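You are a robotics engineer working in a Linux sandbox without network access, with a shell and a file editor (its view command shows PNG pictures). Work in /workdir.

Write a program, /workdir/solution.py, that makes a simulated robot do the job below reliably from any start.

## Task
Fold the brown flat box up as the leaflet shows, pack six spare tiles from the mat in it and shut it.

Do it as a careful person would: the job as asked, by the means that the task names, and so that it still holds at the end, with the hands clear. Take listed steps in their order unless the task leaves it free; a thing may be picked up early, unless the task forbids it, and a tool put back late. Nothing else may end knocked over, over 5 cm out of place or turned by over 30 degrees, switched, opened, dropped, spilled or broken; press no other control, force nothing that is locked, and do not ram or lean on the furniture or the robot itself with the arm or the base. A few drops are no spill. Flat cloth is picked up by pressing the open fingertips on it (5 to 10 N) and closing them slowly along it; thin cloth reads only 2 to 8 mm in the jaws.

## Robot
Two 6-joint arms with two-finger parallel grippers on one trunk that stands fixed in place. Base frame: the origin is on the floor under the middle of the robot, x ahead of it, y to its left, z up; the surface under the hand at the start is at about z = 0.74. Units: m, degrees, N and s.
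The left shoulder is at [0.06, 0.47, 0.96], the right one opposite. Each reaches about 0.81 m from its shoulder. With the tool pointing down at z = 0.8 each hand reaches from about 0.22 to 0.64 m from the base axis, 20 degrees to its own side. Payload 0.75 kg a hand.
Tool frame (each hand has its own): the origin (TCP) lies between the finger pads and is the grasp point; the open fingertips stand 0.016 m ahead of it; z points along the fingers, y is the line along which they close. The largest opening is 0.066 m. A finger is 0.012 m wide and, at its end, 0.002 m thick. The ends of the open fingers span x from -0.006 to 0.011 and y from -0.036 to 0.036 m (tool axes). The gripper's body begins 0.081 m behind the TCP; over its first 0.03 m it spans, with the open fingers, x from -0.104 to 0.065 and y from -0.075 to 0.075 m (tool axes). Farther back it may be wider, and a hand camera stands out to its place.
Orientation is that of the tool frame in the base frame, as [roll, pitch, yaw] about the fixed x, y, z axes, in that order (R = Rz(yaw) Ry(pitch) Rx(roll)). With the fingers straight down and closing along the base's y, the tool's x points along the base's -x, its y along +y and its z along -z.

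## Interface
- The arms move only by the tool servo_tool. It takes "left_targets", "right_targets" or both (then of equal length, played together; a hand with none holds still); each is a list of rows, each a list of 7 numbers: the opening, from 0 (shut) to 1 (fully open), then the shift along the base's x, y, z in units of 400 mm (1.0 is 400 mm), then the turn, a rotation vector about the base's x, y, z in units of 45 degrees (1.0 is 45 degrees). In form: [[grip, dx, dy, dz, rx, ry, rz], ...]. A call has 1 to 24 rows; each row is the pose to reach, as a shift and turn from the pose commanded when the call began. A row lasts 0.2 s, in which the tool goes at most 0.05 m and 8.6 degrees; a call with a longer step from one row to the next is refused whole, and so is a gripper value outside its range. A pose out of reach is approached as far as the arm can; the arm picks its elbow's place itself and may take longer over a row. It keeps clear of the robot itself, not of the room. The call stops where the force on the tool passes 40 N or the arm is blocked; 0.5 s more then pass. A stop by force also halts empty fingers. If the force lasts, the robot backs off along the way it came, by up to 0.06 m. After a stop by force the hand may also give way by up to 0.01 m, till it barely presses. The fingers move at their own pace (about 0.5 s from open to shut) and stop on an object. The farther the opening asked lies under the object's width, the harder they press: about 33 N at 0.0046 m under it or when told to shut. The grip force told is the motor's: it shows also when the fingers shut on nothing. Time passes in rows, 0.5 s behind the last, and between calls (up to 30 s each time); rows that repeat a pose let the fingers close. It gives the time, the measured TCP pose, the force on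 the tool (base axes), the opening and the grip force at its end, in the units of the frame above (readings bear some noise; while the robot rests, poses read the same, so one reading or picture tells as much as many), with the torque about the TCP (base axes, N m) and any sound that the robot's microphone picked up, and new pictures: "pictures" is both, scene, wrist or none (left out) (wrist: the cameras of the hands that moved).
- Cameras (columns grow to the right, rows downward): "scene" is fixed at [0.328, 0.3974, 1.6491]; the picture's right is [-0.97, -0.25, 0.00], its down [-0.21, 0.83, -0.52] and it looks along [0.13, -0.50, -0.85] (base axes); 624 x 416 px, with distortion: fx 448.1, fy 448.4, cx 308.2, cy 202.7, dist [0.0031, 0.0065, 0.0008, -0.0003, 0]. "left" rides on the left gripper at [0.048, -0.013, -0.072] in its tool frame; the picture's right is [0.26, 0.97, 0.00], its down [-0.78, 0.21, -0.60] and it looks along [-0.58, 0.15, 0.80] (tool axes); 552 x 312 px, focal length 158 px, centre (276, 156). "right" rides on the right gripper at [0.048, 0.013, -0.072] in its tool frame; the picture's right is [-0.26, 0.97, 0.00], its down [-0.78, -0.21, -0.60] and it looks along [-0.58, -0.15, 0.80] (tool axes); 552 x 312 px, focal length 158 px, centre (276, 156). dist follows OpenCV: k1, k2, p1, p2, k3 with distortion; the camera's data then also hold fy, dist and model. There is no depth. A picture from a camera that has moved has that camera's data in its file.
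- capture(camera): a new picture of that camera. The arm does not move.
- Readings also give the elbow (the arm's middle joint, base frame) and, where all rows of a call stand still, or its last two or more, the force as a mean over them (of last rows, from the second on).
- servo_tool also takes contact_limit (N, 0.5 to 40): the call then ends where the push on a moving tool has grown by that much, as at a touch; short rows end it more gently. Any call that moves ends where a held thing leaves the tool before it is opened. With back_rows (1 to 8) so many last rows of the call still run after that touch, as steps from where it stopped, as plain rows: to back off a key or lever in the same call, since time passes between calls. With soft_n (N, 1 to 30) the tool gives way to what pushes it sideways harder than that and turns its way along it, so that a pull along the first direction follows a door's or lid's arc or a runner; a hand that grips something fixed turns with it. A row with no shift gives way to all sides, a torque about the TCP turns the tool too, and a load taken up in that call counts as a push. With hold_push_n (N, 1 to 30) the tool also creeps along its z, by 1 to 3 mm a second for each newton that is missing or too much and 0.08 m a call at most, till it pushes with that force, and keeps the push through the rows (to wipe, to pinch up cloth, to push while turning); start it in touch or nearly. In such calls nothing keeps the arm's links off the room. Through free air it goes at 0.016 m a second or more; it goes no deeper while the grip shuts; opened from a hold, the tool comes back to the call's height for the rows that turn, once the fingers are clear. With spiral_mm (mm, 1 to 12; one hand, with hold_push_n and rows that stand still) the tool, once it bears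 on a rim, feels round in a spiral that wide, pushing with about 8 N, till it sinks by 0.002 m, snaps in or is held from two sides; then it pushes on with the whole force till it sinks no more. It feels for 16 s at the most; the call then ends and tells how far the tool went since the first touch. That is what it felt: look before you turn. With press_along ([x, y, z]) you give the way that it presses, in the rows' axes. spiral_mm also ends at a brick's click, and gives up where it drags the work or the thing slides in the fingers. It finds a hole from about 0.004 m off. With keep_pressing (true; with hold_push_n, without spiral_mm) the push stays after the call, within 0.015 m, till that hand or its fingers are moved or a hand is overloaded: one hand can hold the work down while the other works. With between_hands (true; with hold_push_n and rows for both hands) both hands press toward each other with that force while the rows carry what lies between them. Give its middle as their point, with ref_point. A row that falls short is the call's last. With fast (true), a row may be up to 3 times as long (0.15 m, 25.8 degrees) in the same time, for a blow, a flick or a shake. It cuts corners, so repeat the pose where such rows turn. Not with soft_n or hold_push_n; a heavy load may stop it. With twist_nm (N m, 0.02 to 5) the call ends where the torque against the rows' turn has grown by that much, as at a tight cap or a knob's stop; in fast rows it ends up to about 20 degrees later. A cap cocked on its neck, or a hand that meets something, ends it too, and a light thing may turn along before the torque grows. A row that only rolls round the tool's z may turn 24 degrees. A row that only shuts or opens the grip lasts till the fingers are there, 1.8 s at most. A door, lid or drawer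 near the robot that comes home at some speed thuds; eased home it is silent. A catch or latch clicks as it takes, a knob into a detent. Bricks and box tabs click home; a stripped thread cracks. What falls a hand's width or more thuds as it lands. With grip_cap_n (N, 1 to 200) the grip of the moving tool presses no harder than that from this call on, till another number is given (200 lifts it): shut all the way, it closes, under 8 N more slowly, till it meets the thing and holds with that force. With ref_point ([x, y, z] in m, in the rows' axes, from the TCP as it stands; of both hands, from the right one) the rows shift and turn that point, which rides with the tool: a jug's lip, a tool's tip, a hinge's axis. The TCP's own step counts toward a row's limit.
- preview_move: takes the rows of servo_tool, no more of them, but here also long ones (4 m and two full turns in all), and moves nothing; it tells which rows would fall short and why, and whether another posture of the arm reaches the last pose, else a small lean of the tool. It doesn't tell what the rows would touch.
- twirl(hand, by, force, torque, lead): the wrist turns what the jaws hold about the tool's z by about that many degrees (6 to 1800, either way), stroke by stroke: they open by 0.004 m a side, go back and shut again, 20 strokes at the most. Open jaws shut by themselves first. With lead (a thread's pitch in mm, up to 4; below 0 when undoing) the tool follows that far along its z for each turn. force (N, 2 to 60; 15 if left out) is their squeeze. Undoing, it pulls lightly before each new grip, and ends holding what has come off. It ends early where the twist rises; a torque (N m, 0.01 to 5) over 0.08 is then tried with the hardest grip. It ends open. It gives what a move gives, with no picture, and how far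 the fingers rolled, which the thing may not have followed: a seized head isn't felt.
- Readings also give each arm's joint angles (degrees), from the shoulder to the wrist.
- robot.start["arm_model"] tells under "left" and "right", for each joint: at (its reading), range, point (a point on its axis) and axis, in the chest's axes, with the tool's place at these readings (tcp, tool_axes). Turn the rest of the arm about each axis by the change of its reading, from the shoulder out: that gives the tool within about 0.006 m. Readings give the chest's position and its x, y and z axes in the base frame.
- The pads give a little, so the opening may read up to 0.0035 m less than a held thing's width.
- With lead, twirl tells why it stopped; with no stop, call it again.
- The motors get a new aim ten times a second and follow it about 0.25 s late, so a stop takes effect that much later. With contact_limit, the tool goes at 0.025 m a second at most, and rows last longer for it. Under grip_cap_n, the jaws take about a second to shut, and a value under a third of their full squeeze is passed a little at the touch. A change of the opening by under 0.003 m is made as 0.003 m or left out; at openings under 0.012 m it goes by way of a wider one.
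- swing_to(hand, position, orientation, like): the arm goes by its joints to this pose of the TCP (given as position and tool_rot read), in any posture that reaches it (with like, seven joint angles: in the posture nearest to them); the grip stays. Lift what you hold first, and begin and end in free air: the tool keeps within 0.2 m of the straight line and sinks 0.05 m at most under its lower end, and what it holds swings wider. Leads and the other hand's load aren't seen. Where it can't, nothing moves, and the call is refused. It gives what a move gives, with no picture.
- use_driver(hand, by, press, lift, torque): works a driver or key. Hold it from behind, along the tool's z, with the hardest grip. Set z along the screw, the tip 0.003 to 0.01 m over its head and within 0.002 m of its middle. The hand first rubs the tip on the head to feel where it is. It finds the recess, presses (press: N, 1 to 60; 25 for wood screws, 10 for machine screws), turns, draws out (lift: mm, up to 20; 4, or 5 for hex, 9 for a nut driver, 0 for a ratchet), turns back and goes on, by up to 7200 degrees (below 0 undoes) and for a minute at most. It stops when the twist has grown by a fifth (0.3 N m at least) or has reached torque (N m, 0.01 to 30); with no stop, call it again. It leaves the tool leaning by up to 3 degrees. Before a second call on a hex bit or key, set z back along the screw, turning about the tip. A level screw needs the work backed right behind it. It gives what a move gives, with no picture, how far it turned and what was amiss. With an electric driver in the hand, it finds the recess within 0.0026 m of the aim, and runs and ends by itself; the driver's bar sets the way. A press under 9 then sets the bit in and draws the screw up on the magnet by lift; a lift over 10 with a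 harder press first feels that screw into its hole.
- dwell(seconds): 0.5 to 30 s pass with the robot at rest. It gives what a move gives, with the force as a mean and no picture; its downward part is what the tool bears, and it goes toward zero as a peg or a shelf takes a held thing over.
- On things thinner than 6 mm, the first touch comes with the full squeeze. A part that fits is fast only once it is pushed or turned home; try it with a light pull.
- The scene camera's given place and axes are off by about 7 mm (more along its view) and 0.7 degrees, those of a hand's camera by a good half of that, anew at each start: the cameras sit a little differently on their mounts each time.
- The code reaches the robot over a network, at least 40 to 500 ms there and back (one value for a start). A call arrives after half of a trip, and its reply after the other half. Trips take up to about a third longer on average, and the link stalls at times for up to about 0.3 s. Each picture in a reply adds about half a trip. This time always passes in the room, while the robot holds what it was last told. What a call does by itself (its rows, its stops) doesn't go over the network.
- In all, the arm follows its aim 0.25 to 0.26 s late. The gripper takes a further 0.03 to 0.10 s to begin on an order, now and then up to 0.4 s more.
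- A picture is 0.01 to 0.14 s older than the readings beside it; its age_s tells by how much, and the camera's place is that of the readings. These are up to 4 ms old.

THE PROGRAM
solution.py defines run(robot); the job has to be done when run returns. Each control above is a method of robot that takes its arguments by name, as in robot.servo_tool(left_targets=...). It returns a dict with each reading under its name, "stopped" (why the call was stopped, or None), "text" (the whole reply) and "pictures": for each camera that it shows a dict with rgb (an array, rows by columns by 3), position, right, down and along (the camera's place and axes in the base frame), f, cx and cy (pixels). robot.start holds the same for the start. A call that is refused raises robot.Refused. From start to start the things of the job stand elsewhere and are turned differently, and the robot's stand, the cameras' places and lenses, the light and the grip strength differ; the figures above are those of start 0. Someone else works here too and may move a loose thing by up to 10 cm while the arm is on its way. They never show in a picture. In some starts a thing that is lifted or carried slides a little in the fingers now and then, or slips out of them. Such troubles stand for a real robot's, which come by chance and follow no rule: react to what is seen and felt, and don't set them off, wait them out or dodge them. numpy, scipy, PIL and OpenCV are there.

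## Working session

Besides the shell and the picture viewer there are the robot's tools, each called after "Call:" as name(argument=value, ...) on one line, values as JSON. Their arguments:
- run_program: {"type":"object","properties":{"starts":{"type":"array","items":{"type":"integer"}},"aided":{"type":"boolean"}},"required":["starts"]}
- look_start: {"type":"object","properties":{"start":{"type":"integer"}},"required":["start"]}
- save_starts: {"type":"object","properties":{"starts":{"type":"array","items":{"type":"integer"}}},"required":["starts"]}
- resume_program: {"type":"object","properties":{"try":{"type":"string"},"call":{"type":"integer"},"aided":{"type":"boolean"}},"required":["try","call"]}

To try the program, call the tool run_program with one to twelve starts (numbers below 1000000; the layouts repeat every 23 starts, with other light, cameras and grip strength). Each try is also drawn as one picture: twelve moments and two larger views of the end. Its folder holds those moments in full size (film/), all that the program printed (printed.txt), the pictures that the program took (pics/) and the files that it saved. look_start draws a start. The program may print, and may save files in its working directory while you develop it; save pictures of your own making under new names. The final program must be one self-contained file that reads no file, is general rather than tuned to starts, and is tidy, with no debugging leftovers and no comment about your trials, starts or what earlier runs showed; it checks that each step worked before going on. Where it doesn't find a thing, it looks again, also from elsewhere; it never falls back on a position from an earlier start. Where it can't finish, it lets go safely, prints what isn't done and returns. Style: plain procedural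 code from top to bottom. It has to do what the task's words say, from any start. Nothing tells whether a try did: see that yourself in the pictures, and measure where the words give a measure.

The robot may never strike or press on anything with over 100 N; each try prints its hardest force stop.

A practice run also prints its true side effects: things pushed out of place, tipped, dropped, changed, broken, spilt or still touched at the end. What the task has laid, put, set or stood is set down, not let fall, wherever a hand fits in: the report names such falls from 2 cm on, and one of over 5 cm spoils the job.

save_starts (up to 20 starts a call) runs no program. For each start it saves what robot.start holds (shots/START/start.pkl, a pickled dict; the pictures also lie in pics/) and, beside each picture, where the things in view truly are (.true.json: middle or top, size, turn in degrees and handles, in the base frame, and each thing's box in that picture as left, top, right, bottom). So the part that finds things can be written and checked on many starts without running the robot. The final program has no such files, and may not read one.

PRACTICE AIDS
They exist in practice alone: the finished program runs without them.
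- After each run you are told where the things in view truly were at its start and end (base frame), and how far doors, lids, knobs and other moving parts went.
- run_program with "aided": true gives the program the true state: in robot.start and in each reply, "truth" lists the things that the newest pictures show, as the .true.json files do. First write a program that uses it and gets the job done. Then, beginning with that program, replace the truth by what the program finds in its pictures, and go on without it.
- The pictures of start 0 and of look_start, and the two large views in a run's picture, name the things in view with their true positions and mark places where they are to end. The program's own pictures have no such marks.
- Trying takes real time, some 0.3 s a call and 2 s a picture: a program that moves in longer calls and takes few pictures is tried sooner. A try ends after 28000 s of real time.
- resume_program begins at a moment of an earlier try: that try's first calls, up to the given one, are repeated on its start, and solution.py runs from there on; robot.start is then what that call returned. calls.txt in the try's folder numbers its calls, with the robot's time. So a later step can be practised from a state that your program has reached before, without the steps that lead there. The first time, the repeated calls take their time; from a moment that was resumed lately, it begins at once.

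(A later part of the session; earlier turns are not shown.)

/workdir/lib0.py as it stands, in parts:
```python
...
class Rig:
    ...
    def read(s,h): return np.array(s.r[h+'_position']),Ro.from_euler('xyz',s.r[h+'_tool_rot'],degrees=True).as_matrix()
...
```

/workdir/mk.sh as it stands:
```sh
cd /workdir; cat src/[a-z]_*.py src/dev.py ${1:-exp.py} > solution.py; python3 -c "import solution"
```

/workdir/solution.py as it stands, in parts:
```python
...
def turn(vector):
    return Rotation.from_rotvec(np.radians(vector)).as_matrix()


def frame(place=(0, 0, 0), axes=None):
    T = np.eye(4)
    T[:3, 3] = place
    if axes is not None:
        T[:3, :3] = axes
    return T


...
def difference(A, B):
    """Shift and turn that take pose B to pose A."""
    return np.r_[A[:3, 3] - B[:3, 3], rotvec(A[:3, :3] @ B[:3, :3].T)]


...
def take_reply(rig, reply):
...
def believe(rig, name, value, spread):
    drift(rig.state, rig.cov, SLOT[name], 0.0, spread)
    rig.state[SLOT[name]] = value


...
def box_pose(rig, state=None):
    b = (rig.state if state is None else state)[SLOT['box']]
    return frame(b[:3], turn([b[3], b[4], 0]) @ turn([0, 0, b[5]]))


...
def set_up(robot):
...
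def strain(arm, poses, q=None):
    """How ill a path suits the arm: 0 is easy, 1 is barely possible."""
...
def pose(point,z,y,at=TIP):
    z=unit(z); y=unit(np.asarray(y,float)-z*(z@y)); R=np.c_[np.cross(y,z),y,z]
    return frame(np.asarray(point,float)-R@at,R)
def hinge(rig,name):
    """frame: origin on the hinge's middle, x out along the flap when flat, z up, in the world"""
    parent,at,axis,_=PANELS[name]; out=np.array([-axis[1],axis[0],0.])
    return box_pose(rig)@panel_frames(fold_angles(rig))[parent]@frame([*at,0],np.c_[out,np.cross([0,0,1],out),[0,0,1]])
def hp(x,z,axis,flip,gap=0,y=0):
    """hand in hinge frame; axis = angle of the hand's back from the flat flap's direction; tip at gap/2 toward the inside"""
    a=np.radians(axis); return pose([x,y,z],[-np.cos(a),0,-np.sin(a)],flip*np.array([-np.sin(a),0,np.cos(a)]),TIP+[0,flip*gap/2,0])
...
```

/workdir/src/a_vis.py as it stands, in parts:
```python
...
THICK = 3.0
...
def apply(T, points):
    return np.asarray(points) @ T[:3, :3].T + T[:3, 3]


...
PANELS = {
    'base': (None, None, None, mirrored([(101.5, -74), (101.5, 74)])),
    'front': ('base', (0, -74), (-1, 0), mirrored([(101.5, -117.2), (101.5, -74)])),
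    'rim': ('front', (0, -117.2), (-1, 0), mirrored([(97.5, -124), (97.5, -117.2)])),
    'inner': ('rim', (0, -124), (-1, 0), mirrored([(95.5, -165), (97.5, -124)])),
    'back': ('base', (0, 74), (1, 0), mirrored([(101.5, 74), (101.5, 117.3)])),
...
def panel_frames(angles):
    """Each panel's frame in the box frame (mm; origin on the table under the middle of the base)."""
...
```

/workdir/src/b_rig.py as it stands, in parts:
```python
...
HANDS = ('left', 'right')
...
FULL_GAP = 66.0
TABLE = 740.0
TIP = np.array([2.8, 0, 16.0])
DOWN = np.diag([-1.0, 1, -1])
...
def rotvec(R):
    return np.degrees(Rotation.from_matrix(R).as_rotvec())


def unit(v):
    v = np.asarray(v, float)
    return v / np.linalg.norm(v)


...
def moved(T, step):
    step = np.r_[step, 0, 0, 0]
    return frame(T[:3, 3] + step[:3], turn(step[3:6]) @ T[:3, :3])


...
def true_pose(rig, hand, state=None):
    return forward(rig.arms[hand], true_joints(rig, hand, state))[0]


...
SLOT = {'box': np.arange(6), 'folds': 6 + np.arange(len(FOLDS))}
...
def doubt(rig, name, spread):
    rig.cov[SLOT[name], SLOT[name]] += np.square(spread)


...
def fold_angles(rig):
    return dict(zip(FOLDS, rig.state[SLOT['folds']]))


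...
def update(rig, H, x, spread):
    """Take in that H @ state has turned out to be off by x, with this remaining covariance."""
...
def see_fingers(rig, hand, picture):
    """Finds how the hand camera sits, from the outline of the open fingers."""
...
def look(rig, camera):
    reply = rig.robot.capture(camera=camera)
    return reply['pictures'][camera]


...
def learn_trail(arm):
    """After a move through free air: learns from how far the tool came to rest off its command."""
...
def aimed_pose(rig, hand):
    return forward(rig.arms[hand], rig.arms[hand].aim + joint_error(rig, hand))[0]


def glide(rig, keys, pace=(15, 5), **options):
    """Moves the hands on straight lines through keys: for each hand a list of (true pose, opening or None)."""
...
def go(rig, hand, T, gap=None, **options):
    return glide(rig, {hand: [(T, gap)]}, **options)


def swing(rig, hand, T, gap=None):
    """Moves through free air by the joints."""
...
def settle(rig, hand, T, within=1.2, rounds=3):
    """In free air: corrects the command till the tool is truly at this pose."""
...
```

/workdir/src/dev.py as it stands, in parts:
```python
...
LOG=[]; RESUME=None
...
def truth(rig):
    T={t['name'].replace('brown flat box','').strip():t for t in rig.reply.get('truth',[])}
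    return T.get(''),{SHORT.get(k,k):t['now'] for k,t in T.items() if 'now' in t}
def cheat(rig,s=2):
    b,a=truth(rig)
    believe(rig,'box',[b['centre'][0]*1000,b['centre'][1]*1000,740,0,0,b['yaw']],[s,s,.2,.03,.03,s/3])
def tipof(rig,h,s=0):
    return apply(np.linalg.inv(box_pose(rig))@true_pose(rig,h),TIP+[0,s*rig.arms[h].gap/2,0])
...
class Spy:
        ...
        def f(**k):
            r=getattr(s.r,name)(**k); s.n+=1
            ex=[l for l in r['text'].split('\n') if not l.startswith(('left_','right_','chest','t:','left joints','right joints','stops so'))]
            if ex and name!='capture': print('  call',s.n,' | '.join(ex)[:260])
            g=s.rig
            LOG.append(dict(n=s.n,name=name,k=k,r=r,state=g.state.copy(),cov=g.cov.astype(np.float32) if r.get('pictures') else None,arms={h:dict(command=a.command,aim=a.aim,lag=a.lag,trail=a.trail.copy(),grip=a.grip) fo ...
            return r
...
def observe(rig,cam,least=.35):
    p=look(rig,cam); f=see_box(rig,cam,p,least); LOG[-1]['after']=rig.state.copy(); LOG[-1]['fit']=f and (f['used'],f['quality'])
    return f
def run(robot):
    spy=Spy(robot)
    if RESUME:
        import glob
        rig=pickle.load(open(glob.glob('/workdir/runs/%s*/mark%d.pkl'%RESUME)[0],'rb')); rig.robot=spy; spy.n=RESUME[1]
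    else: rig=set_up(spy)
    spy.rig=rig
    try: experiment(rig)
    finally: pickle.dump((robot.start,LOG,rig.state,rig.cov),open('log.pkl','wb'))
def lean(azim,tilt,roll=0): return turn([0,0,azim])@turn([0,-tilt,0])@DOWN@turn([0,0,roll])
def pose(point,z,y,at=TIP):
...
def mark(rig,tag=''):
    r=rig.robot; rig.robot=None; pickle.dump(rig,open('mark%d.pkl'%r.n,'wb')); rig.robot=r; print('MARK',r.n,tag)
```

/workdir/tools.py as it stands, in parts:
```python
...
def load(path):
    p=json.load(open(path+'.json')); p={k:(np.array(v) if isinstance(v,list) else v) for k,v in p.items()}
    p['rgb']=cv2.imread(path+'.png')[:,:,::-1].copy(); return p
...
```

Call:
run_program(starts=[3])

```text
start 3: the program ran to its end; ended at 42 s after 200 calls; force stops 0; side effects: none; picture: runs/026_start3/film.png
truly, at the start (base frame, m): brown flat box middle [0.39, -0.268, 0.741], turned -178.0 degrees; spare tile middle [0.467, 0.156, 0.757], turned -43.0 degrees; brown flat box inside top [0.39, -0.27, 0.743], turned -178.0 degrees; spare tile middle [0.296, 0.074, 0.757], turned -34.0 degrees; spare tile middle [0.415, 0.089, 0.757], turned -31.0 degrees; spare tile middle [0.362, 0.023, 0.757], turned -44.0 degrees; spare tile middle [0.349, 0.141, 0.757], turned -36.0 degrees; spare tile middle [0.401, 0.208, 0.757], turned -41.0 degrees; mat middle [0.382, 0.115, 0.744], turned -38.0 degrees; brown flat box front wall middle [0.386, -0.173, 0.741], turned to -0.0 degrees (shut 90.0, open 0.0); brown flat box wall top middle [0.385, -0.148, 0.741], turned to -0.0 degrees (shut 90.0, open 0.0); brown flat box inner wall middle [0.384, -0.124, 0.741], turned to 0.0 degrees (shut 90.0, open 0.0); brown flat box right front ear middle [0.263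, -0.176, 0.741], turned to -0.0 degrees (shut 90.0, open 0.0); brown flat box right side middle [0.267, -0.274, 0.741], turned to 0.0 degrees (shut 90.0, open 0.0); brown flat box left front ear middle [0.508, -0.165, 0.741], turned to -0.0 degrees (shut 90.0, open 0.0); brown flat box back wall middle [0.394, -0.364, 0.741], turned to -0.0 degrees (shut 90.0, open 0.0)
truly, at the end (base frame, m): brown flat box middle [0.39, -0.268, 0.741], turned -178.0 degrees; spare tile middle [0.467, 0.156, 0.757], turned -43.0 degrees; brown flat box inside top [0.39, -0.27, 0.743], turned -178.0 degrees; spare tile middle [0.296, 0.074, 0.757], turned -34.0 degrees; spare tile middle [0.415, 0.089, 0.757], turned -31.0 degrees; spare tile middle [0.362, 0.023, 0.757], turned -44.0 degrees; spare tile middle [0.349, 0.141, 0.757], turned -36.0 degrees; spare tile middle [0.401, 0.208, 0.757], turned -41.0 degrees; brown flat box front wall middle [0.386, -0.173, 0.741], turned to -0.0 degrees (shut 90.0, open 0.0); brown flat box wall top middle [0.385, -0.148, 0.741], turned to -0.0 degrees (shut 90.0, open 0.0); brown flat box inner wall middle [0.384, -0.124, 0.741], turned to 0.0 degrees (shut 90.0, open 0.0); brown flat box right front ear middle [0.263, -0.176, 0.741], turned to -0.0 degrees (shut 90.0, open 0.0); brown flat box left front ear middle [0.508, -0.165, 0.741], turned to -0.0 degrees (shut 90.0, open 0.0); brown flat box right side middle [0.267, -0.274, 0.741], turned to 0.0 degrees (shut 90.0, open 0.0); brown flat box left side middle [0.513, -0.263, 0.741], turned to 0.0 degrees (shut 90.0, open 0.0); brown flat box back wall middle [0.394, -0.364, 0.741], turned to -0.0 degrees (shut 90.0, open 0.0)
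truly, parts that move: brown flat box front wall turns from 90 (shut) to 0 (open) degrees: -0 at the start, -0 to -0 on the way, -0 at the end; brown flat box wall top turns from 90 (shut) to 0 (open) degrees: -0 at the start, -0 to -0 on the way, -0 at the end; brown flat box inner wall turns from 90 (shut) to 0 (open) degrees: 0 at the start, 0 to 0 on the way, 0 at the end; brown flat box right front ear turns from 90 (shut) to 0 (open) degrees: -0 at the start, -0 to -0 on the way, -0 at the end; brown flat box right side turns from 90 (shut) to 0 (open) degrees: 0 at the start, 0 to 0 on the way, 0 at the end; brown flat box left front ear turns from 90 (shut) to 0 (open) degrees: -0 at the start, -0 to -0 on the way, -0 at the end; brown flat box back wall turns from 90 (shut) to 0 (open) degrees: -0 at the start, -0 to -0 on the way, -0 at the end; brown flat box left side turns from 90 (shut) to 0 (open) degrees: 0 at the start, 0 to 0 on the way, 0 at the end
out20 300 [  61.   26.  123.  -40.   27. -174.] 0 [ 61.  26. 122. -39.  28.   6.] 0
out20 360 [ 53.  29. 115. -35.  28. 173.] 0 [ 53.  30. 114. -35.  28.  -7.] 0
out35 300 [  69.   29.  127.  -75.   34. -134.] 0 [ 69.  29. 126. -73.  34.  45.] 0
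out35 360 [  59.   31.  121.  -76.   31. -142.] 0 [ 60.  31. 120. -74.  31.  36.] 0
side40- 300 [  34.   28.  133.  100.   33. -151.] 0 [ 34.  29. 133. 101.  33.  28.] 0
side40- 360 [  29.   32.  122.   84.   35. -137.] 0 [ 28.  33. 122.  85.  35.  41.] 0
side40 out30 300 [ 48.  29. 145.  -8. -40. 155.] 0 [ 49.  28. 144.  -7. -38. -25.] 0
side40 out30 360 [ 39.  31. 136. -22. -33. 161.] 0 [ 40.  30. 136. -21. -32. -19.] 0
1 [ 42.7  26.2  96.4   0.8  58.  132.2]
          vert 750 BBB...........
         out20 750 666666666.....
         out35 750 66666666666666
         out50 750 66666666666666
        side40 750 BBBB..........
  side40 out20 750 xxxxxB........
  side40 out30 750 xxxxxxxxxxxxxx
-1 [ 43.8  26.6  95.6  -0.8  57.6 -46.4]
          vert 750 BBB...........
         out20 750 BBBBBB........
         out35 750 BBBBBBB.......
         out50 750 BBBBBBBBB.....
        side40 750 BBBB..........
  side40 out20 750 BBxx66666.....
  side40 out30 750 xxxxxxxxxxxxxx
[[-175. -104.    2. -175. -105. -175.]
 [ 175.   70.  178.  175.  126.  175.]]
```

```bash
cd /workdir
cat > scan.py <<'E'
import pickle,sys,types
from solution import *
st=pickle.load(open('shots/14/start.pkl','rb'))
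rig=set_up(types.SimpleNamespace(start=st)); R=rig.arms['right']; L=rig.arms['left']
def row(cx,cy,yaw):
    believe(rig,'box',[cx,cy,740,0,0,yaw],1); o=[]
    for n in ('sideR','sideL','inner','wingR','wingL','tuck'):
        o.append(min(strain(R,[hinge(rig,n)@hp(-8,0,t,f,40) for t in (87,132)]) for f in (1,-1)))
    B=box_pose(rig)
    for sx in (1,-1):
        for sy in (-1,1):
            o.append(min(strain(R,[B@frame([sx*101.5,sy*70.7,20],turn([0,0,sx*sy*a]))@pose([0,sy*28,0],[0,0,-1],[f,0,0]) for a in (0,40,80,118)]) for f in (1,-1)))
    o.append(min(strain(R,[hinge(rig,'front')@hp(10,30,t,f) for t in (38,90)]) for f in (1,-1)))
    o.append(min(strain(L,[hinge(rig,'front')@hp(x,z,t,f) for x,z,t in ((50,0,55),(-3,30,42))]) for f in (1,-1)))
    print(cx,cy,yaw,' '.join('%4.1f'%min(v,9) for v in o))
print('            sR   sL   in   wR   wL   tk   fR   bR   fL   bL   sq   push')
for yaw in (165,180,195,210,225,240):
    for cx,cy in ((390,-210),(420,-210),(400,-240)): row(cx,cy,yaw)
E
python3 scan.py
```

```text
            sR   sL   in   wR   wL   tk   fR   bR   fL   bL   sq   push
390 -210 165  0.3  0.5  0.8  0.5  1.1  0.6  0.2  0.2  0.4  0.2  9.0  9.0
420 -210 165  0.3  0.5  0.7  0.4  1.2  0.5  0.2  0.2  0.7  0.2  9.0  9.0
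400 -240 165  0.4  0.6  0.7  0.5  1.4  0.6  0.2  0.2  0.3  0.2  9.0  9.0
390 -210 180  0.3  0.7  0.5  0.3  2.2  0.4  0.2  0.2  0.4  0.2  9.0  0.7
420 -210 180  0.3  0.7  0.5  0.3  1.9  0.4  0.2  0.2  0.7  0.2  9.0  1.2
400 -240 180  0.3  0.8  0.5  0.3  1.1  0.4  0.2  0.2  0.3  0.2  9.0  5.0
390 -210 195  0.3  1.2  0.4  0.3  2.0  0.4  0.2  0.2  0.4  0.2  1.2  0.4
420 -210 195  0.3  1.2  0.4  0.3  0.8  0.3  0.2  0.2  0.6  0.3  8.6  0.5
400 -240 195  0.3  1.3  0.4  0.3  1.8  0.4  0.2  0.2  0.3  0.2  0.6  0.7
390 -210 210  0.3  2.4  0.3  0.3  1.5  0.3  0.2  0.2  0.3  0.3  0.4  0.4
420 -210 210  0.3  1.1  0.3  0.3  1.3  0.3  0.2  0.2  0.4  0.3  0.5  0.5
400 -240 210  0.3  0.9  0.3  0.3  1.3  0.4  0.2  0.2  0.3  0.2  0.3  0.6
390 -210 225  0.3  2.6  0.3  0.3  1.2  0.4  0.2  0.2  0.3  0.3  0.3  0.5
420 -210 225  0.3  2.2  0.3  0.5  9.0  0.5  0.2  0.2  0.3  0.4  0.3  0.6
400 -240 225  0.3  2.0  0.3  0.3  1.2  0.4  0.2  0.2  0.2  0.3  0.3  1.1
390 -210 240  0.3  1.2  0.3  0.5  9.0  1.1  0.2  0.2  0.2  0.4  0.3  1.5
420 -210 240  0.3  1.1  0.3  1.4  9.0  9.0  0.2  0.2  0.2  0.6  0.3  3.9
400 -240 240  0.3  1.0  0.4  0.5  9.0  1.5  0.2  0.2  0.2  0.3  0.4  9.0
```

```bash
cd /workdir && cat > src/c_job.py <<'E'


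# ---------------------------------------------------------------- poses and looks
CAMERA_SIDE = (1, -1)


class Unfinished(Exception):
    pass


def tool_pose(point, z, y, at=TIP):
    z = unit(z)
    y = unit(np.asarray(y, float) - z * (z @ y))
    R = np.c_[np.cross(y, z), y, z]
    return frame(np.asarray(point, float) - R @ at, R)


def hinge_frame(rig, name):
    """Origin on the middle of the hinge, x along the flap as it lies flat, z up from the panel that carries it."""
    parent, at, axis, _ = PANELS[name]
    out = np.array([-axis[1], axis[0], 0.0])
    return box_pose(rig) @ panel_frames(fold_angles(rig))[parent] @ frame([*at, 0], np.c_[out, np.cross([0, 0, 1], out), [0, 0, 1]])


def across(x, z, axis, flip, gap=0, y=0, skew=0):
    """A hand that closes across a hinge, in the hinge's frame: inner fingertip at x, y, z; at axis 90 upright, over 90 leaning inward."""
    a = np.radians(axis)
    closing = flip * np.array([-np.sin(a), 0, np.cos(a)])
    return tool_pose([x, y, z], turn(closing * flip * skew) @ [-np.cos(a), 0, -np.sin(a)], closing, TIP + [0, flip * gap / 2, 0])


def fingertip(rig, hand, side=0):
    return apply(true_pose(rig, hand), TIP + [0, side * rig.arms[hand].gap / 2, 0])


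def angle_of(rig, name):
    return rig.state[SLOT[name]]


def set_after(angle):
    """Where a crease comes to rest after it has been bent this far."""
    return 0.585 * max(0, min(angle, 118) - 11.6)


def inspect(rig, hand, shift=3, twist=1.5, **folds):
    """Looks at the box, which may have moved by about this much, with the hand's camera; failing that, with the others too."""
    doubt(rig, 'box', [shift, shift, 0, 0, 0, twist])
    for name, spread in folds.items():
        doubt(rig, name, spread)
    for camera in (hand, 'scene', hand):
        if observe(rig, camera) and camera == hand:
            return
        doubt(rig, 'box', [2 * shift, 2 * shift, 0, 0, 0, 2 * twist])
    raise Unfinished('the box was lost from sight')


def travel(rig, hand, T, gap=None, clear=75):
    """Goes to a pose by way of free air above the work."""
    now = aimed_pose(rig, hand)
    rise = [max(0, TABLE + clear - apply(P, [TIP + [0, 33, 0], TIP - [0, 33, 0]])[:, 2].min()) for P in (now, T)]
    if rise[0] > 3:
        go(rig, hand, moved(now, [0, 0, rise[0]]), pace=(25, 5))
    swing(rig, hand, moved(T, [0, 0, rise[1]]), gap)
    if rise[1] > 3:
        learn_trail(rig.arms[hand])
        go(rig, hand, T)
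    settle(rig, hand, T, rounds=2)


def place(rig, hand, T, gap=None):
    go(rig, hand, T, gap)
    settle(rig, hand, T, rounds=2)


def easiest(rig, hand, options, path):
    return min(options, key=lambda option: strain(rig.arms[hand], path(option)))


# ---------------------------------------------------------------- sliding the box
def carry_along(rig, before, after):
    """The box has gone along with a hand."""
    B = after @ np.linalg.inv(before) @ box_pose(rig)
    slot = SLOT['box']
    rig.state[slot[:2]] = B[:2, 3]
    rig.state[slot[5]] += rotvec(after[:3, :3] @ before[:3, :3].T)[2]


def slide_box(rig, goal, spot=(0, 35), hand='right'):
    """Presses two fingertips on the base and slides the box to goal: x, y and yaw."""
    for _ in range(4):
        now = rig.state[SLOT['box']][[0, 1, 5]]
        way = np.array(goal) - now
        way[2] = (way[2] + 180) % 360 - 180
        if np.linalg.norm(way[:2]) < 8 and abs(way[2]) < 4:
            return
        at = lambda part: frame([*(now + way * part)[:2], TABLE], turn([0, 0, (now + way * part)[2]]))
        grips = [tool_pose([*spot, THICK], [0, 0, -1], turn([0, 0, a]) @ [1, 0, 0]) for a in range(0, 360, 90)]
        grip = easiest(rig, hand, grips, lambda G: [at(part) @ G for part in (0, 0.5, 1)])
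        travel(rig, hand, moved(at(0) @ grip, [0, 0, 70]), 45)
        inspect(rig, hand)
        now = rig.state[SLOT['box']][[0, 1, 5]]
        place(rig, hand, moved(at(0) @ grip, [0, 0, 6]))
        push = {hand: ([0, 0, -10], TIP)}
        go(rig, hand, at(0) @ grip, push=push, rest=1)
        before = true_pose(rig, hand)
        glide(rig, {hand: [(at(part) @ grip, None) for part in np.linspace(0.25, 1, 4)]}, pace=(10, 4), push=push)
        carry_along(rig, before, true_pose(rig, hand))
        go(rig, hand, moved(at(1) @ grip, [0, 0, 70]))
        inspect(rig, hand, 3 + 0.05 * np.linalg.norm(way[:2]), 2 + 0.08 * abs(way[2]))
        note(rig, hand, 'slid')
    raise Unfinished('the box would not slide to its place')


# ---------------------------------------------------------------- creases
def plant_finger(rig, name, stance, inset, gap, axis):
    """Sets the right hand's inner fingertip down just inside a hinge, with the outer one beyond the flap's edge."""
    pose = lambda z: hinge_frame(rig, name) @ across(-inset, z, axis, stance[0], gap)
    place(rig, 'right', pose(22), gap)
    inspect(rig, 'right', 1, 0.5)
    place(rig, 'right', pose(6))
    go(rig, 'right', pose(1.5), rest=1, grip_cap_n=10)
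    lever(rig, name, stance, inset, [(axis, gap, gap)])


def lever(rig, name, stance, inset, keys, pace=(5, 3)):
    """With the inner fingertip pressing, goes through keys of (axis, expected gap, opening asked)."""
    flip, skew = stance
    hinge = hinge_frame(rig, name)
    poses = [(hinge @ across(-inset, 1.5, axis, flip, gap, skew=skew * max(0, axis - 95) / 37), asked) for axis, gap, asked in keys]
    return glide(rig, {'right': poses}, pace=pace, rest=1, push={'right': ([0, 0, -10], TIP + [0, flip * rig.arms['right'].gap / 2, 0])})


def crease_flap(rig, name, length, inset=8, wanted=55):
    """Levers a flap up, stroke by stroke, till the jaws can shut on it and bend it past upright."""
    stance = easiest(rig, 'right', [(flip, skew) for skew in (0, 20, -20) for flip in CAMERA_SIDE],
                     lambda s: [hinge_frame(rig, name) @ across(-inset, 0, axis, s[0], 40, skew=s[1] * (axis - 95) / 37) for axis in (95, 132)])
    wide = min(FULL_GAP, length + inset + 8)
    travel(rig, 'right', hinge_frame(rig, name) @ across(-inset, 70, 90, stance[0], wide), wide)
    inspect(rig, 'right')
    planted = False
    for _ in range(8):
        angle = angle_of(rig, name)
        if angle > wanted:
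            go(rig, 'right', moved(aimed_pose(rig, 'right'), [0, 0, 70]))
            return
        tip = apply(np.linalg.inv(hinge_frame(rig, name)), fingertip(rig, 'right', stance[0]))
        axis = 90 - np.degrees(3 / wide) if angle < 7 else 90
        if not planted or abs(tip[0] + inset) > 0.35 * inset or angle < 7:
            plant_finger(rig, name, stance, inset, wide, axis)
        planted = True
        span = length * np.cos(np.radians(angle)) + inset
        lever(rig, name, stance, inset, [(axis, span, span - 8), (axis, span, 0)])
        if angle < 7:
            lever(rig, name, stance, inset, [(92, span, 0)], pace=(5, 0.7))
            lever(rig, name, stance, inset, [(110, span - 2, 0), (124, span - 4, 0)])
            reached = 40
        elif rig.arms['right'].gap > 0.7 * span:
            lever(rig, name, stance, inset, [(130, span - 6, 0)])
            reached = angle + 43
        else:
            lever(rig, name, stance, inset, [(90, inset + 2, 0), (132, inset, 0)])
            reached = 118
        note(rig, 'right', 'top')
        top = 124 if angle < 7 else 130
        gap = rig.arms['right'].gap
        lever(rig, name, stance, inset, [(top, gap, gap), (top - 8, wide, wide), (90, wide, wide)], pace=(4, 4))
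        believe(rig, name, max(angle, set_after(reached)), 8)
        inspect(rig, 'right')
        note(rig, 'right', 'rest')
    raise Unfinished('the %s would not take a crease' % name)


def crease_ear(rig, name):
    """Pinches an ear from above and rolls it in round its hinge."""
    sx, sy = (1 if name[-1] == 'R' else -1), (1 if name[0] == 'b' else -1)
    side = PANELS[name][0]
    pose = lambda roll, z, flip: (box_pose(rig) @ frame([sx * 101.5, sy * 70.7, z], turn([0, 0, sx * sy * roll]))
                                  @ tool_pose([0, sy * 26, 0], [0, 0, -1], [flip, 0, 0]))
    flip = easiest(rig, 'right', CAMERA_SIDE, lambda f: [pose(roll, 15, f) for roll in (0, 60, 122)])
    for _ in range(3):
        start = 0.8 * max(0, angle_of(rig, name))
        travel(rig, 'right', pose(start, 70, flip), 62)
        inspect(rig, 'right')
        place(rig, 'right', pose(start, 15, flip))
        glide(rig, {'right': [(pose(start, 15, flip), gap) for gap in (45, 30, 15, 0)]}, rest=2, grip_cap_n=15)
        note(rig, 'right', 'pinched')
        glide(rig, {'right': [(pose(roll, 14, flip), 0) for roll in np.linspace(start, 122, 9)[1:]]}, pace=(10, 7), rest=1)
        note(rig, 'right', 'rolled')
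        glide(rig, {'right': [(pose(roll, 15, flip), gap) for roll, gap in ((100, 0), (80, 0), (62, 0), (62, 25), (62, 55))]}, pace=(10, 7), rest=1)
        go(rig, 'right', pose(62, 75, flip))
        believe(rig, name, 58, 10)
        inspect(rig, 'right', 5, 3, **{side: 3})
        note(rig, 'right', 'rest')
        if angle_of(rig, name) > 48:
            return
    raise Unfinished('an ear would not take a crease')
E
cat >> src/dev.py <<'E'
def note(rig,h,tag=''):
    b,a=truth(rig); r=rig.reply; e=fold_angles(rig)
    print(rig.robot.n,'t%.0f'%r['t'],tag,'F',(rig.arms[h].force@box_pose(rig)[:3,:3]).round().astype(int),'gap %.1f/%.0f'%(rig.arms[h].gap,r[h+'_grasp_force']),'tip',tipof(rig,h).round().astype(int),
          ' '.join('%s=%.0f(%.0f)'%(k,v,e[k]) for k,v in a.items() if k in e and (abs(v)>1.5 or abs(e[k])>3) and (abs(v-SEEN.get(k,(0,0))[0])>2 or abs(e[k]-SEEN.get(k,(0,0))[1])>2)),
          'box%s%+d t%s'%((np.array(b['centre'][:2])*1000-rig.state[:2]).round().astype(int),round((b['yaw']-rig.state[5]+180)%360-180),b['tilt']) if b else '')
    SEEN.update({k:(v,e[k]) for k,v in a.items() if k in e})
SEEN={}
def begin(rig):
    cheat(rig)
    for k in HANDS: see_fingers(rig,k,rig.robot.start['pictures'][k])
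    swing(rig,'left',frame([300,300,1000],DOWN))
E
python3 - <<'E'
s=open('/workdir/src/dev.py').read()
s=s.replace("p=look(rig,cam); f=see_box","p=look(rig,cam); rig.reply={**rig.reply,'truth':LOG[-1]['r'].get('truth',[])}; f=see_box")
s=s.replace("    try: experiment(rig)\n","    try: experiment(rig)\n    except Unfinished as e: print('UNFINISHED',e)\n")
open('/workdir/src/dev.py','w').write(s)
E
cat > exp.py <<'E'
def experiment(rig):
    begin(rig)
    slide_box(rig,(410,-210,207)); mark(rig,'slid')
    for n in ('sideR','sideL'): crease_flap(rig,n,43.5); mark(rig,n)
    for n in ('fearR','fearL','bearL','bearR'): crease_ear(rig,n); mark(rig,n)
E
sh mk.sh
```

```text
(no output)
```

Call:
run_program(starts=[14], aided=true)

```text
start 14: the program ran to its end; ended at 55 s after 38 calls; force stops 0; side effects: none; picture: runs/027_start14/film.png
truly, at the start (base frame, m): brown flat box middle [0.416, -0.17, 0.741], turned -175.0 degrees; spare tile middle [0.389, 0.31, 0.757], turned 162.0 degrees; brown flat box inside top [0.416, -0.172, 0.743], turned -175.0 degrees; spare tile middle [0.434, 0.126, 0.757], turned 165.0 degrees; spare tile middle [0.352, 0.144, 0.757], turned 163.0 degrees; spare tile middle [0.452, 0.209, 0.757], turned 170.0 degrees; spare tile middle [0.37, 0.227, 0.757], turned 175.0 degrees; spare tile middle [0.471, 0.292, 0.757], turned 172.0 degrees; mat middle [0.411, 0.218, 0.744], turned 168.0 degrees; brown flat box right front ear middle [0.285, -0.084, 0.741], turned to -0.0 degrees (shut 90.0, open 0.0); brown flat box right side middle [0.293, -0.181, 0.741], turned to 0.0 degrees (shut 90.0, open 0.0); brown flat box wall top middle [0.405, -0.05, 0.741], turned to -0.0 degrees (shut 90.0, open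 0.0); brown flat box front wall middle [0.407, -0.075, 0.741], turned to -0.0 degrees (shut 90.0, open 0.0); brown flat box inner wall middle [0.403, -0.026, 0.741], turned to 0.0 degrees (shut 90.0, open 0.0); brown flat box right back ear middle [0.302, -0.276, 0.741], turned to 0.0 degrees (shut 90.0, open 0.0); brown flat box back wall middle [0.424, -0.265, 0.741], turned to -0.0 degrees (shut 90.0, open 0.0)
truly, at the end (base frame, m): brown flat box middle [0.421, -0.206, 0.742], turned -171.0 degrees; spare tile middle [0.389, 0.31, 0.757], turned 162.0 degrees; brown flat box inside top [0.422, -0.208, 0.743], turned -171.0 degrees; spare tile middle [0.434, 0.126, 0.757], turned 165.0 degrees; spare tile middle [0.352, 0.144, 0.757], turned 163.0 degrees; spare tile middle [0.452, 0.209, 0.757], turned 170.0 degrees; spare tile middle [0.37, 0.227, 0.757], turned 175.0 degrees; spare tile middle [0.471, 0.292, 0.757], turned 172.0 degrees; brown flat box back wall middle [0.437, -0.301, 0.742], turned to 0.0 degrees (shut 90.0, open 0.0); brown flat box left side middle [0.543, -0.187, 0.742], turned to 0.0 degrees (shut 90.0, open 0.0); brown flat box front wall middle [0.406, -0.112, 0.742], turned to 0.0 degrees (shut 90.0, open 0.0); brown flat box right side middle [0.3, -0.226, 0.742], turned to 0.0 degrees (shut 90.0, open 0.0); brown flat box left back ear middle [0.558, -0.28, 0.742], turned to 0.0 degrees (shut 90.0, open 0.0); brown flat box right back ear middle [0.315, -0.32, 0.742], turned to 0.0 degrees (shut 90.0, open 0.0); brown flat box wall top middle [0.402, -0.087, 0.742], turned to 0.0 degrees (shut 90.0, open 0.0); brown flat box lid middle [0.451, -0.39, 0.742], turned to -0.0 degrees (shut 90.0, open 0.0)
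truly, parts that move: brown flat box right front ear turns from 90 (shut) to 0 (open) degrees: -0 at the start, -0 to -0 on the way, -0 at the end; brown flat box right side turns from 90 (shut) to 0 (open) degrees: 0 at the start, 0 to 0 on the way, 0 at the end; brown flat box wall top turns from 90 (shut) to 0 (open) degrees: -0 at the start, -0 to -0 on the way, 0 at the end; brown flat box front wall turns from 90 (shut) to 0 (open) degrees: -0 at the start, -0 to -0 on the way, 0 at the end; brown flat box inner wall turns from 90 (shut) to 0 (open) degrees: 0 at the start, 0 to 0 on the way, 0 at the end; brown flat box right back ear turns from 90 (shut) to 0 (open) degrees: 0 at the start, 0 to 0 on the way, 0 at the end; brown flat box back wall turns from 90 (shut) to 0 (open) degrees: -0 at the start, -0 to -0 on the way, 0 at the end; brown flat box left side turns from 90 (shut) to 0 (open) degrees: 0 at the start, 0 to 0 on the way, 0 at the end
10 t15 slid F [ 1 -1 -3] gap 45.1/0 tip [ 3 47 71]  box[7 1]-1 t0
20 t29 slid F [ 0  1 -3] gap 45.1/0 tip [ 4 44 71]  box[6 1]-2 t0
30 t42 slid F [ 0  0 -3] gap 45.1/0 tip [-3 37 71]  box[3 2]-2 t0
38 t54 slid F [ 0  0 -3] gap 45.1/0 tip [-3 34 72]  box[3 3]-2 t0
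UNFINISHED the box would not slide to its place
```

```bash
cd /workdir
python3 - <<'E'
s=open('/workdir/src/c_job.py').read()
a=s.index("def slide_box"); b=s.index("# ---------------------------------------------------------------- creases")
new='''def flat_pose(spot):
    return frame([spot[0], spot[1], TABLE], turn([0, 0, spot[2]]))


def way_to(rig, goal):
    now = rig.state[SLOT['box']][[0, 1, 5]]
    way = np.array(goal, float) - now
    way[2] = (way[2] + 180) % 360 - 180
    return now, way


def drag_box(rig, goal):
    """Presses two fingertips on the base and drags the blank, unturned, till its middle is at goal."""
    for _ in range(4):
        now, way = way_to(rig, [*goal, 0])
        if np.linalg.norm(way[:2]) < 10:
            return
        grip = easiest(rig, 'right', [tool_pose([0, 0, THICK], [0, 0, -1], turn([0, 0, a]) @ [1, 0, 0]) for a in range(0, 360, 90)],
                       lambda G: [box_pose(rig) @ G, moved(box_pose(rig) @ G, [*way[:2], 0])])
        travel(rig, 'right', moved(box_pose(rig) @ grip, [0, 0, 70]), 66)
        inspect(rig, 'right')
        start, push = box_pose(rig) @ grip, {'right': ([0, 0, -10], TIP)}
        place(rig, 'right', moved(start, [0, 0, 6]))
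        go(rig, 'right', start, push=push, rest=1)
        before, end = true_pose(rig, 'right'), moved(start, [*way_to(rig, [*goal, 0])[1][:2], 0])
        go(rig, 'right', end, pace=(10, 4), push=push)
        carry_along(rig, before, true_pose(rig, 'right'))
        go(rig, 'right', moved(end, [0, 0, 70]))
        inspect(rig, 'right', 3 + 0.05 * np.linalg.norm(way[:2]), 3)
        note(rig, 'right', 'dragged')
    raise Unfinished('the blank would not slide to its place')


def move_box(rig, goal, side='sideR', via=()):
    """Pinches a raised side and slides the box to goal: x, y and yaw."""
    for _ in range(3):
        now, way = way_to(rig, goal)
        if np.linalg.norm(way[:2]) < 10 and abs(way[2]) < 4:
            return
        spots = [now + way_to(rig, spot)[1] for spot in (*via, goal)]
        grip = easiest(rig, 'right', [tool_pose([*PANELS[side][1], 15], [0, 0, -1], [flip, 0, 0]) for flip in CAMERA_SIDE],
                       lambda G: [flat_pose(spot) @ G for spot in (now, *spots)])
        travel(rig, 'right', moved(box_pose(rig) @ grip, [0, 0, 55]), 62)
        inspect(rig, 'right')
        place(rig, 'right', box_pose(rig) @ grip)
        glide(rig, {'right': [(box_pose(rig) @ grip, gap) for gap in (45, 30, 15, 0)]}, rest=2, grip_cap_n=20)
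        before, spots = true_pose(rig, 'right'), [way_to(rig, goal)[0]] + spots
        path = [a + (b - a) * part for a, b in zip(spots, spots[1:]) for part in np.linspace(0, 1, 2 + int(abs(b[2] - a[2]) / 15))[1:]]
        glide(rig, {'right': [(flat_pose(spot) @ grip, 0) for spot in path]}, pace=(10, 4))
        carry_along(rig, before, true_pose(rig, 'right'))
        end = flat_pose(path[-1]) @ grip
        glide(rig, {'right': [(end, 20), (end, 40), (end, 62), (end, 62), (moved(end, [0, 0, 55]), 62)]})
        inspect(rig, 'right', 5, 4, **{side: 3})
        note(rig, 'right', 'moved')
        via = ()
    raise Unfinished('the box would not slide to its place')


'''
open('/workdir/src/c_job.py','w').write(s[:a]+new+s[b:])
E
cat > exp.py <<'E'
def experiment(rig):
    begin(rig)
    crease_flap(rig,'sideR',43.5); mark(rig,'sideR')
    move_box(rig,(410,-210,207)); mark(rig,'slid')
    crease_flap(rig,'sideL',43.5); mark(rig,'sideL')
    for n in ('fearR','fearL','bearL','bearR'): crease_ear(rig,n); mark(rig,n)
E
sh mk.sh
```

```text
(no output)
```

Call:
run_program(starts=[14], aided=true)

```text
start 14: the program ran to its end; ended at 345 s after 174 calls; force stops 0; side effects: tile box right back ear is still touched; picture: runs/028_start14/film.png
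truly, at the start (base frame, m): brown flat box middle [0.416, -0.17, 0.741], turned -175.0 degrees; spare tile middle [0.389, 0.31, 0.757], turned 162.0 degrees; brown flat box inside top [0.416, -0.172, 0.743], turned -175.0 degrees; spare tile middle [0.434, 0.126, 0.757], turned 165.0 degrees; spare tile middle [0.352, 0.144, 0.757], turned 163.0 degrees; spare tile middle [0.452, 0.209, 0.757], turned 170.0 degrees; spare tile middle [0.37, 0.227, 0.757], turned 175.0 degrees; spare tile middle [0.471, 0.292, 0.757], turned 172.0 degrees; mat middle [0.411, 0.218, 0.744], turned 168.0 degrees; brown flat box right front ear middle [0.285, -0.084, 0.741], turned to -0.0 degrees (shut 90.0, open 0.0); brown flat box right side middle [0.293, -0.181, 0.741], turned to 0.0 degrees (shut 90.0, open 0.0); brown flat box wall top middle [0.405, -0.05, 0.741], turned to -0.0 degrees (shut 90.0, open 0.0); brown flat box front wall middle [0.407, -0.075, 0.741], turned to -0.0 degrees (shut 90.0, open 0.0); brown flat box inner wall middle [0.403, -0.026, 0.741], turned to 0.0 degrees (shut 90.0, open 0.0); brown flat box right back ear middle [0.302, -0.276, 0.741], turned to 0.0 degrees (shut 90.0, open 0.0); brown flat box back wall middle [0.424, -0.265, 0.741], turned to -0.0 degrees (shut 90.0, open 0.0)
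truly, at the end (base frame, m): brown flat box middle [0.325, -0.333, 0.742], turned 156.0 degrees; spare tile middle [0.389, 0.31, 0.757], turned 162.0 degrees; brown flat box inside top [0.325, -0.334, 0.743], turned 156.0 degrees; spare tile middle [0.434, 0.126, 0.757], turned 165.0 degrees; spare tile middle [0.352, 0.144, 0.757], turned 163.0 degrees; spare tile middle [0.452, 0.209, 0.757], turned 170.0 degrees; spare tile middle [0.37, 0.227, 0.757], turned 175.0 degrees; spare tile middle [0.471, 0.292, 0.757], turned 172.0 degrees; brown flat box right front ear middle [0.271, -0.205, 0.765], turned to 23.2 degrees (shut 90.0, open 0.0); brown flat box right side middle [0.224, -0.288, 0.761], turned to 64.6 degrees (shut 90.0, open 0.0); brown flat box front wall middle [0.364, -0.245, 0.742], turned to 0.9 degrees (shut 90.0, open 0.0); brown flat box wall top middle [0.374, -0.222, 0.742], turned to 0.0 degrees (shut 90.0, open 0.0); brown flat box inner wall middle [0.383, -0.2, 0.743], turned to 0.0 degrees (shut 90.0, open 0.0); brown flat box right back ear middle [0.187, -0.376, 0.762], turned to 3.2 degrees (shut 90.0, open 0.0); brown flat box left front ear middle [0.466, -0.287, 0.761], turned to 0.0 degrees (shut 90.0, open 0.0); brown flat box back wall middle [0.287, -0.421, 0.742], turned to -0.2 degrees (shut 90.0, open 0.0)
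truly, parts that move: brown flat box right front ear turns from 90 (shut) to 0 (open) degrees: -0 at the start, -0 to 64.8 on the way, 23.2 at the end; brown flat box right side turns from 90 (shut) to 0 (open) degrees: 0 at the start, 0 to 116.2 on the way, 64.6 at the end; brown flat box wall top turns from 90 (shut) to 0 (open) degrees: -0 at the start, -0 to -0 on the way, 0 at the end; brown flat box front wall turns from 90 (shut) to 0 (open) degrees: -0 at the start, -0 to 1.2 on the way, 0.9 at the end; brown flat box inner wall turns from 90 (shut) to 0 (open) degrees: 0 at the start, 0 to 0 on the way, 0 at the end; brown flat box right back ear turns from 90 (shut) to 0 (open) degrees: 0 at the start, 0 to 7 on the way, 3.2 at the end; brown flat box back wall turns from 90 (shut) to 0 (open) degrees: -0 at the start, -1.2 to 0.4 on the way, -0.2 at the end; brown flat box right lid wing turns from 90 (shut) to 0 (open) degrees: 0 at the start, 0 to 0 on the way, 0 at the end
(29) box[1 1]-1 t0
39 t77 top F [ 6 -2 15] gap 31.5/9 tip [112  -5  17] sideR=76(29) box[ 0 -1]+0 t0
41 t82 rest F [-4 -4  3] gap 59.6/0 tip [130  -8   3] sideR=38(38) box[0 1]+0 t0
51 t101 top F [ 6  1 22] gap 9.2/11 tip [95 -1  9] sideR=116(38) box[ 9 -7]-6 t0
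53 t106 rest F [-4 -3  5] gap 59.6/0 tip [129   6   2] sideR=60(61) box[ 3 -2]-2 t0
MARK 54 sideR
65 t130 moved F [ 0  1 -3] gap 61.6/0 tip [107   2  70] sideR=62(61) box[1 0]-1 t0
MARK 65 slid
80 t160 top F [-4 -2 -2] gap 0.0/10 tip [-106    0    5]  box[6 7]-1 t0
83 t167 rest F [ 8  0 13] gap 60.0/0 tip [-129    1    5]  box[-1  0]+0 t0
94 t190 top F [-3 -1 -2] gap 0.0/4 tip [-105    1    7] sideL=4(1) box[1 3]-1 t0
97 t196 rest F [ 8 -1 15] gap 60.3/1 tip [-133    1    5] sideL=3(4) box[-2  0]-1 t0
108 t220 top F [-3 -1  0] gap 0.0/0 tip [-107    3   10] sideL=6(4) box[-2 -1]-2 t0
111 t226 rest F [ 7  0 15] gap 60.3/1 tip [-137    3    5] sideL=2(0) box[-1 -3]+0 t2
121 t247 top F [-2 -2  8] gap 39.1/9 tip [-110    1   17] sideL=45(3) box[-4 -4]+0 t0
123 t251 rest F [ 6 -1 14] gap 59.1/0 tip [-131    0    6] sideL=18(19) box[-2 -1]+0 t0
134 t268 top F [ 3  0 19] gap 35.7/10 tip [-108    1   18] sideL=67(19) box[-4 -1]+0 t0
136 t272 rest F [ 4 -1 15] gap 59.8/0 tip [-130    1    7] sideL=32(34) box[-2  0]-1 t0
145 t288 top F [ 2  0 17] gap 12.2/3 tip [-102    0   10] sideL=110(35) box[-1  2]-1 t0
147 t293 rest F [ 5 -1 16] gap 59.8/1 tip [-128    2    5] sideL=60(49) box[ 0 -1]-1 t0
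155 t310 top F [ 5  1 20] gap 7.1/11 tip [-97   1   8] sideL=119(50) box[-4  2]-4 t0
157 t315 rest F [ 3  1 15] gap 59.8/0 tip [-125   -3    6] sideL=65(70) box[-6  0]-2 t0
MARK 158 sideL
  call 164 right hand out of reach, approached as far as the arm can: row 3 (row 3: the arm would meet the robot's body; short by 0.015 m and 0.0 degrees)
  call 165 right hand out of reach, approached as far as the arm can: row 1 (row 1: the arm would meet the robot's body; short by 0.013 m and 1.0 degrees)
  call 166 right hand out of reach, approached as far as the arm can: row 1 (row 1: the arm would meet the robot's body; short by 0.014 m and 1.0 degrees)
  call 167 right hand out of reach, approached as far as the arm can: row 1 (row 1: the arm would meet the robot's body; short by 0.016 m and 0.0 degrees)
167 t330 pinched F [-1  1  3] gap 53.8/0 tip [101 -93  40]  box[2 3]+0 t0
169 t337 rolled F [-4 -2  2] gap 2.3/14 tip [ 76 -58  21] fearR=65(0) sideR=92(61) bearR=7(0) box[-59 -94]-57 t1
UNFINISHED the box was lost from sight
```

```bash
cd /workdir && cp exp.py exp_main.py && cat > exp.py <<'E'
def prev(rig,h,T,gap=66):
    d=difference(T,rig.arms[h].command)/[400,400,400,45,45,45]
    return 'body' in rig.robot.r.preview_move(**{h+'_targets':[[gap/66,*d.tolist()]]})['text']
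def minx(rig,y,z,R):
    lo,hi=60,380
    for i in range(7):
        m=(lo+hi)/2
        if prev(rig,'right',frame(np.array([m,y,z])-R@TIP,R)): lo=m
        else: hi=m
    return round(hi)
def experiment(rig):
    swing(rig,'left',frame([300,400,1000],DOWN)); h='right'
    for a in (0,45,90,135,180,-135,-90,-45):
        R=turn([0,0,a])@DOWN
        swing(rig,h,frame([400,-170,860],R))
        print(a,R[:2,0],[minx(rig,-170,z,R) for z in (745,770,800,840,880)])
    R=turn([0,0,-90])@DOWN
    for y in (-450,-350,-250,-50):
        swing(rig,h,frame([400,y,860],R)); print('y',y,[minx(rig,y,z,R) for z in (745,800)])
E
sh mk.sh; python3 - <<'E'
import pickle,numpy as np
from solution import *
st,L,s,c=pickle.load(open('runs/028_start14/log.pkl','rb'))
import types
rig=set_up(types.SimpleNamespace(start=st))
for e in L:
    if e['n'] in list(range(5,22))+list(range(72,81))+list(range(113,122)) and e['name']=='servo_tool':
        rig.state=e['state']; take_reply(rig,e['r']); rig.state=e['state']; a=rig.arms['right']
        print(e['n'],'gap %.1f'%a.gap,'F',a.force,'tips',tipof(rig,'right',1),tipof(rig,'right',-1),'cmd-read',difference(e['arms']['right']['command'],a.read)[:3])
E
```

```text
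5 gap 60.0 F [2.  0.5 1.5] tips [93.  -0.5 71.7] [153.   -0.2  71.7] cmd-read [-0.2  1.1 -3.9]
7 gap 60.0 F [0.  0.3 1.1] tips [92.4 -1.2 24.7] [152.3  -1.4  21.7] cmd-read [ -1.2  -0.2 -10.2]
8 gap 60.0 F [0.6 1.7 0.7] tips [94.1 -0.1 22.4] [154.    0.5  19.2] cmd-read [ 0.9  0.6 -6.5]
9 gap 60.0 F [-2.3 -1.2 -0.5] tips [93.6  1.7 22.4] [153.5   1.8  19.6] cmd-read [ 5.   6.3 -0.9]
11 gap 60.0 F [-0.5 -0.4  1.9] tips [92.7  0.7  9.6] [152.6   0.6   6.6] cmd-read [ -0.4   2.2 -11. ]
12 gap 60.0 F [-1.2 -2.4  2.5] tips [93.   1.   6.1] [153.    0.9   3.2] cmd-read [ 2.1  5.8 -7.8]
13 gap 60.0 F [-0.8 -0.7 -2.2] tips [92.6  0.7  6.5] [152.5   0.8   3.5] cmd-read [ 5.6 10.8  6.4]
14 gap 60.0 F [-2.1 -4.   3.6] tips [91.9 -0.4  2.5] [151.8  -0.2  -0.7] cmd-read [ 1.4  5.3 -7.4]
15 gap 60.0 F [ 1.6 -1.8 15.2] tips [91.7 -0.3  2.2] [151.6  -0.2  -0.9] cmd-read [ -4.   -0.8 -15.3]
16 gap 52.2 F [-3.6 -1.1 15. ] tips [93.8 -0.2  2.4] [146.    0.1   0.1] cmd-read [ -1.2  -3.5 -15.8]
17 gap 52.2 F [-1.9 -0.5 13. ] tips [93.8 -0.3  2.4] [146.   -0.    4.2] cmd-read [ -1.1  -2.9 -15.3]
18 gap 41.6 F [-9.4 -1.1 17.7] tips [100.8  -1.1   4.6] [135.1  -0.8  28.2] cmd-read [  6.1  -3.3 -16.2]
19 gap 59.1 F [1.9 4.9 5.8] tips [95.9 -0.5  2.4] [155.   -0.3   2.5] cmd-read [ 0.9  0.1 -4.1]
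21 gap 59.3 F [-0.7 -0.6 -3. ] tips [94.1  2.4 22.4] [153.4   2.3  22.5] cmd-read [9.1 9.7 7.6]
72 gap 58.7 F [-7.  -5.1  0.8] tips [-94.1  -0.8  25.1] [-152.7   -0.8   22.4] cmd-read [ 5.1  2.3 -2.6]
73 gap 58.7 F [1.6 0.4 0.2] tips [-94.9   0.2  23.4] [-153.5    0.3   20.3] cmd-read [ 3.9  0.6 -2.3]
75 gap 58.7 F [1.2 0.7 1.2] tips [-93.3   1.    8. ] [-151.9    1.     4.9] cmd-read [ 1.3  1.2 -7. ]
76 gap 58.7 F [ 1.2 -1.   1.1] tips [-95.   -0.5   3.3] [-153.6   -0.5    0.6] cmd-read [ 3.8  2.5 -3.7]
77 gap 58.9 F [ 1.8  2.2 16.9] tips [-95.1  -0.2   3. ] [-153.9   -0.2    0.3] cmd-read [ -2.   -1.5 -19.9]
78 gap 48.1 F [7.9 6.1 7.1] tips [-95.9  -0.3   3.3] [-143.9   -0.3    1.3] cmd-read [ 1.1  2.2 -1.6]
79 gap 46.5 F [7.8 5.1 5. ] tips [-95.6  -0.6   3.5] [-142.1   -0.5    5.2] cmd-read [ 0.5  2.6 -1.7]
80 gap 0.0 F [ 2.6  3.  -1.8] tips [-105.8    0.4    5.2] [-105.8    0.4    5.2] cmd-read [3.1 5.4 7. ]
113 gap 59.8 F [-0.3 -0.9 -2. ] tips [-89.5  -0.5  22.6] [-149.2   -0.9   18.5] cmd-read [11.8  6.  20.2]
115 gap 59.8 F [1.3 0.  1.1] tips [-95.3   1.   10.4] [-155.     1.     7.7] cmd-read [ 0.3  1.1 -7.8]
116 gap 59.8 F [1.2 1.8 1.2] tips [-93.8   0.9   6.8] [-153.5    0.8    4. ] cmd-read [-0.7  2.2 -6.8]
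117 gap 59.1 F [-5.7 -4.3  5.6] tips [-94.4   0.7   6. ] [-153.4    0.7    3.2] cmd-read [ 2.9  4.7 -6.7]
118 gap 58.0 F [-10.7  -7.1  18.4] tips [-95.7   0.9   5.3] [-153.6    0.9    2.7] cmd-read [ -3.1   0.6 -20.5]
119 gap 40.0 F [5.5 3.  4.7] tips [-99.4   0.5   4.7] [-139.4    0.5    3. ] cmd-read [ 0.8  2.8 -1.5]
120 gap 40.0 F [6.2 3.8 7.8] tips [-98.4   0.6   5. ] [-138.4    0.5    6.4] cmd-read [-0.1  2.2 -2.1]
121 gap 39.1 F [0.6 2.8 8. ] tips [-93.9   0.6   6.4] [-126.4    1.3   28.3] cmd-read [-0.9  1.  -4.5]
```

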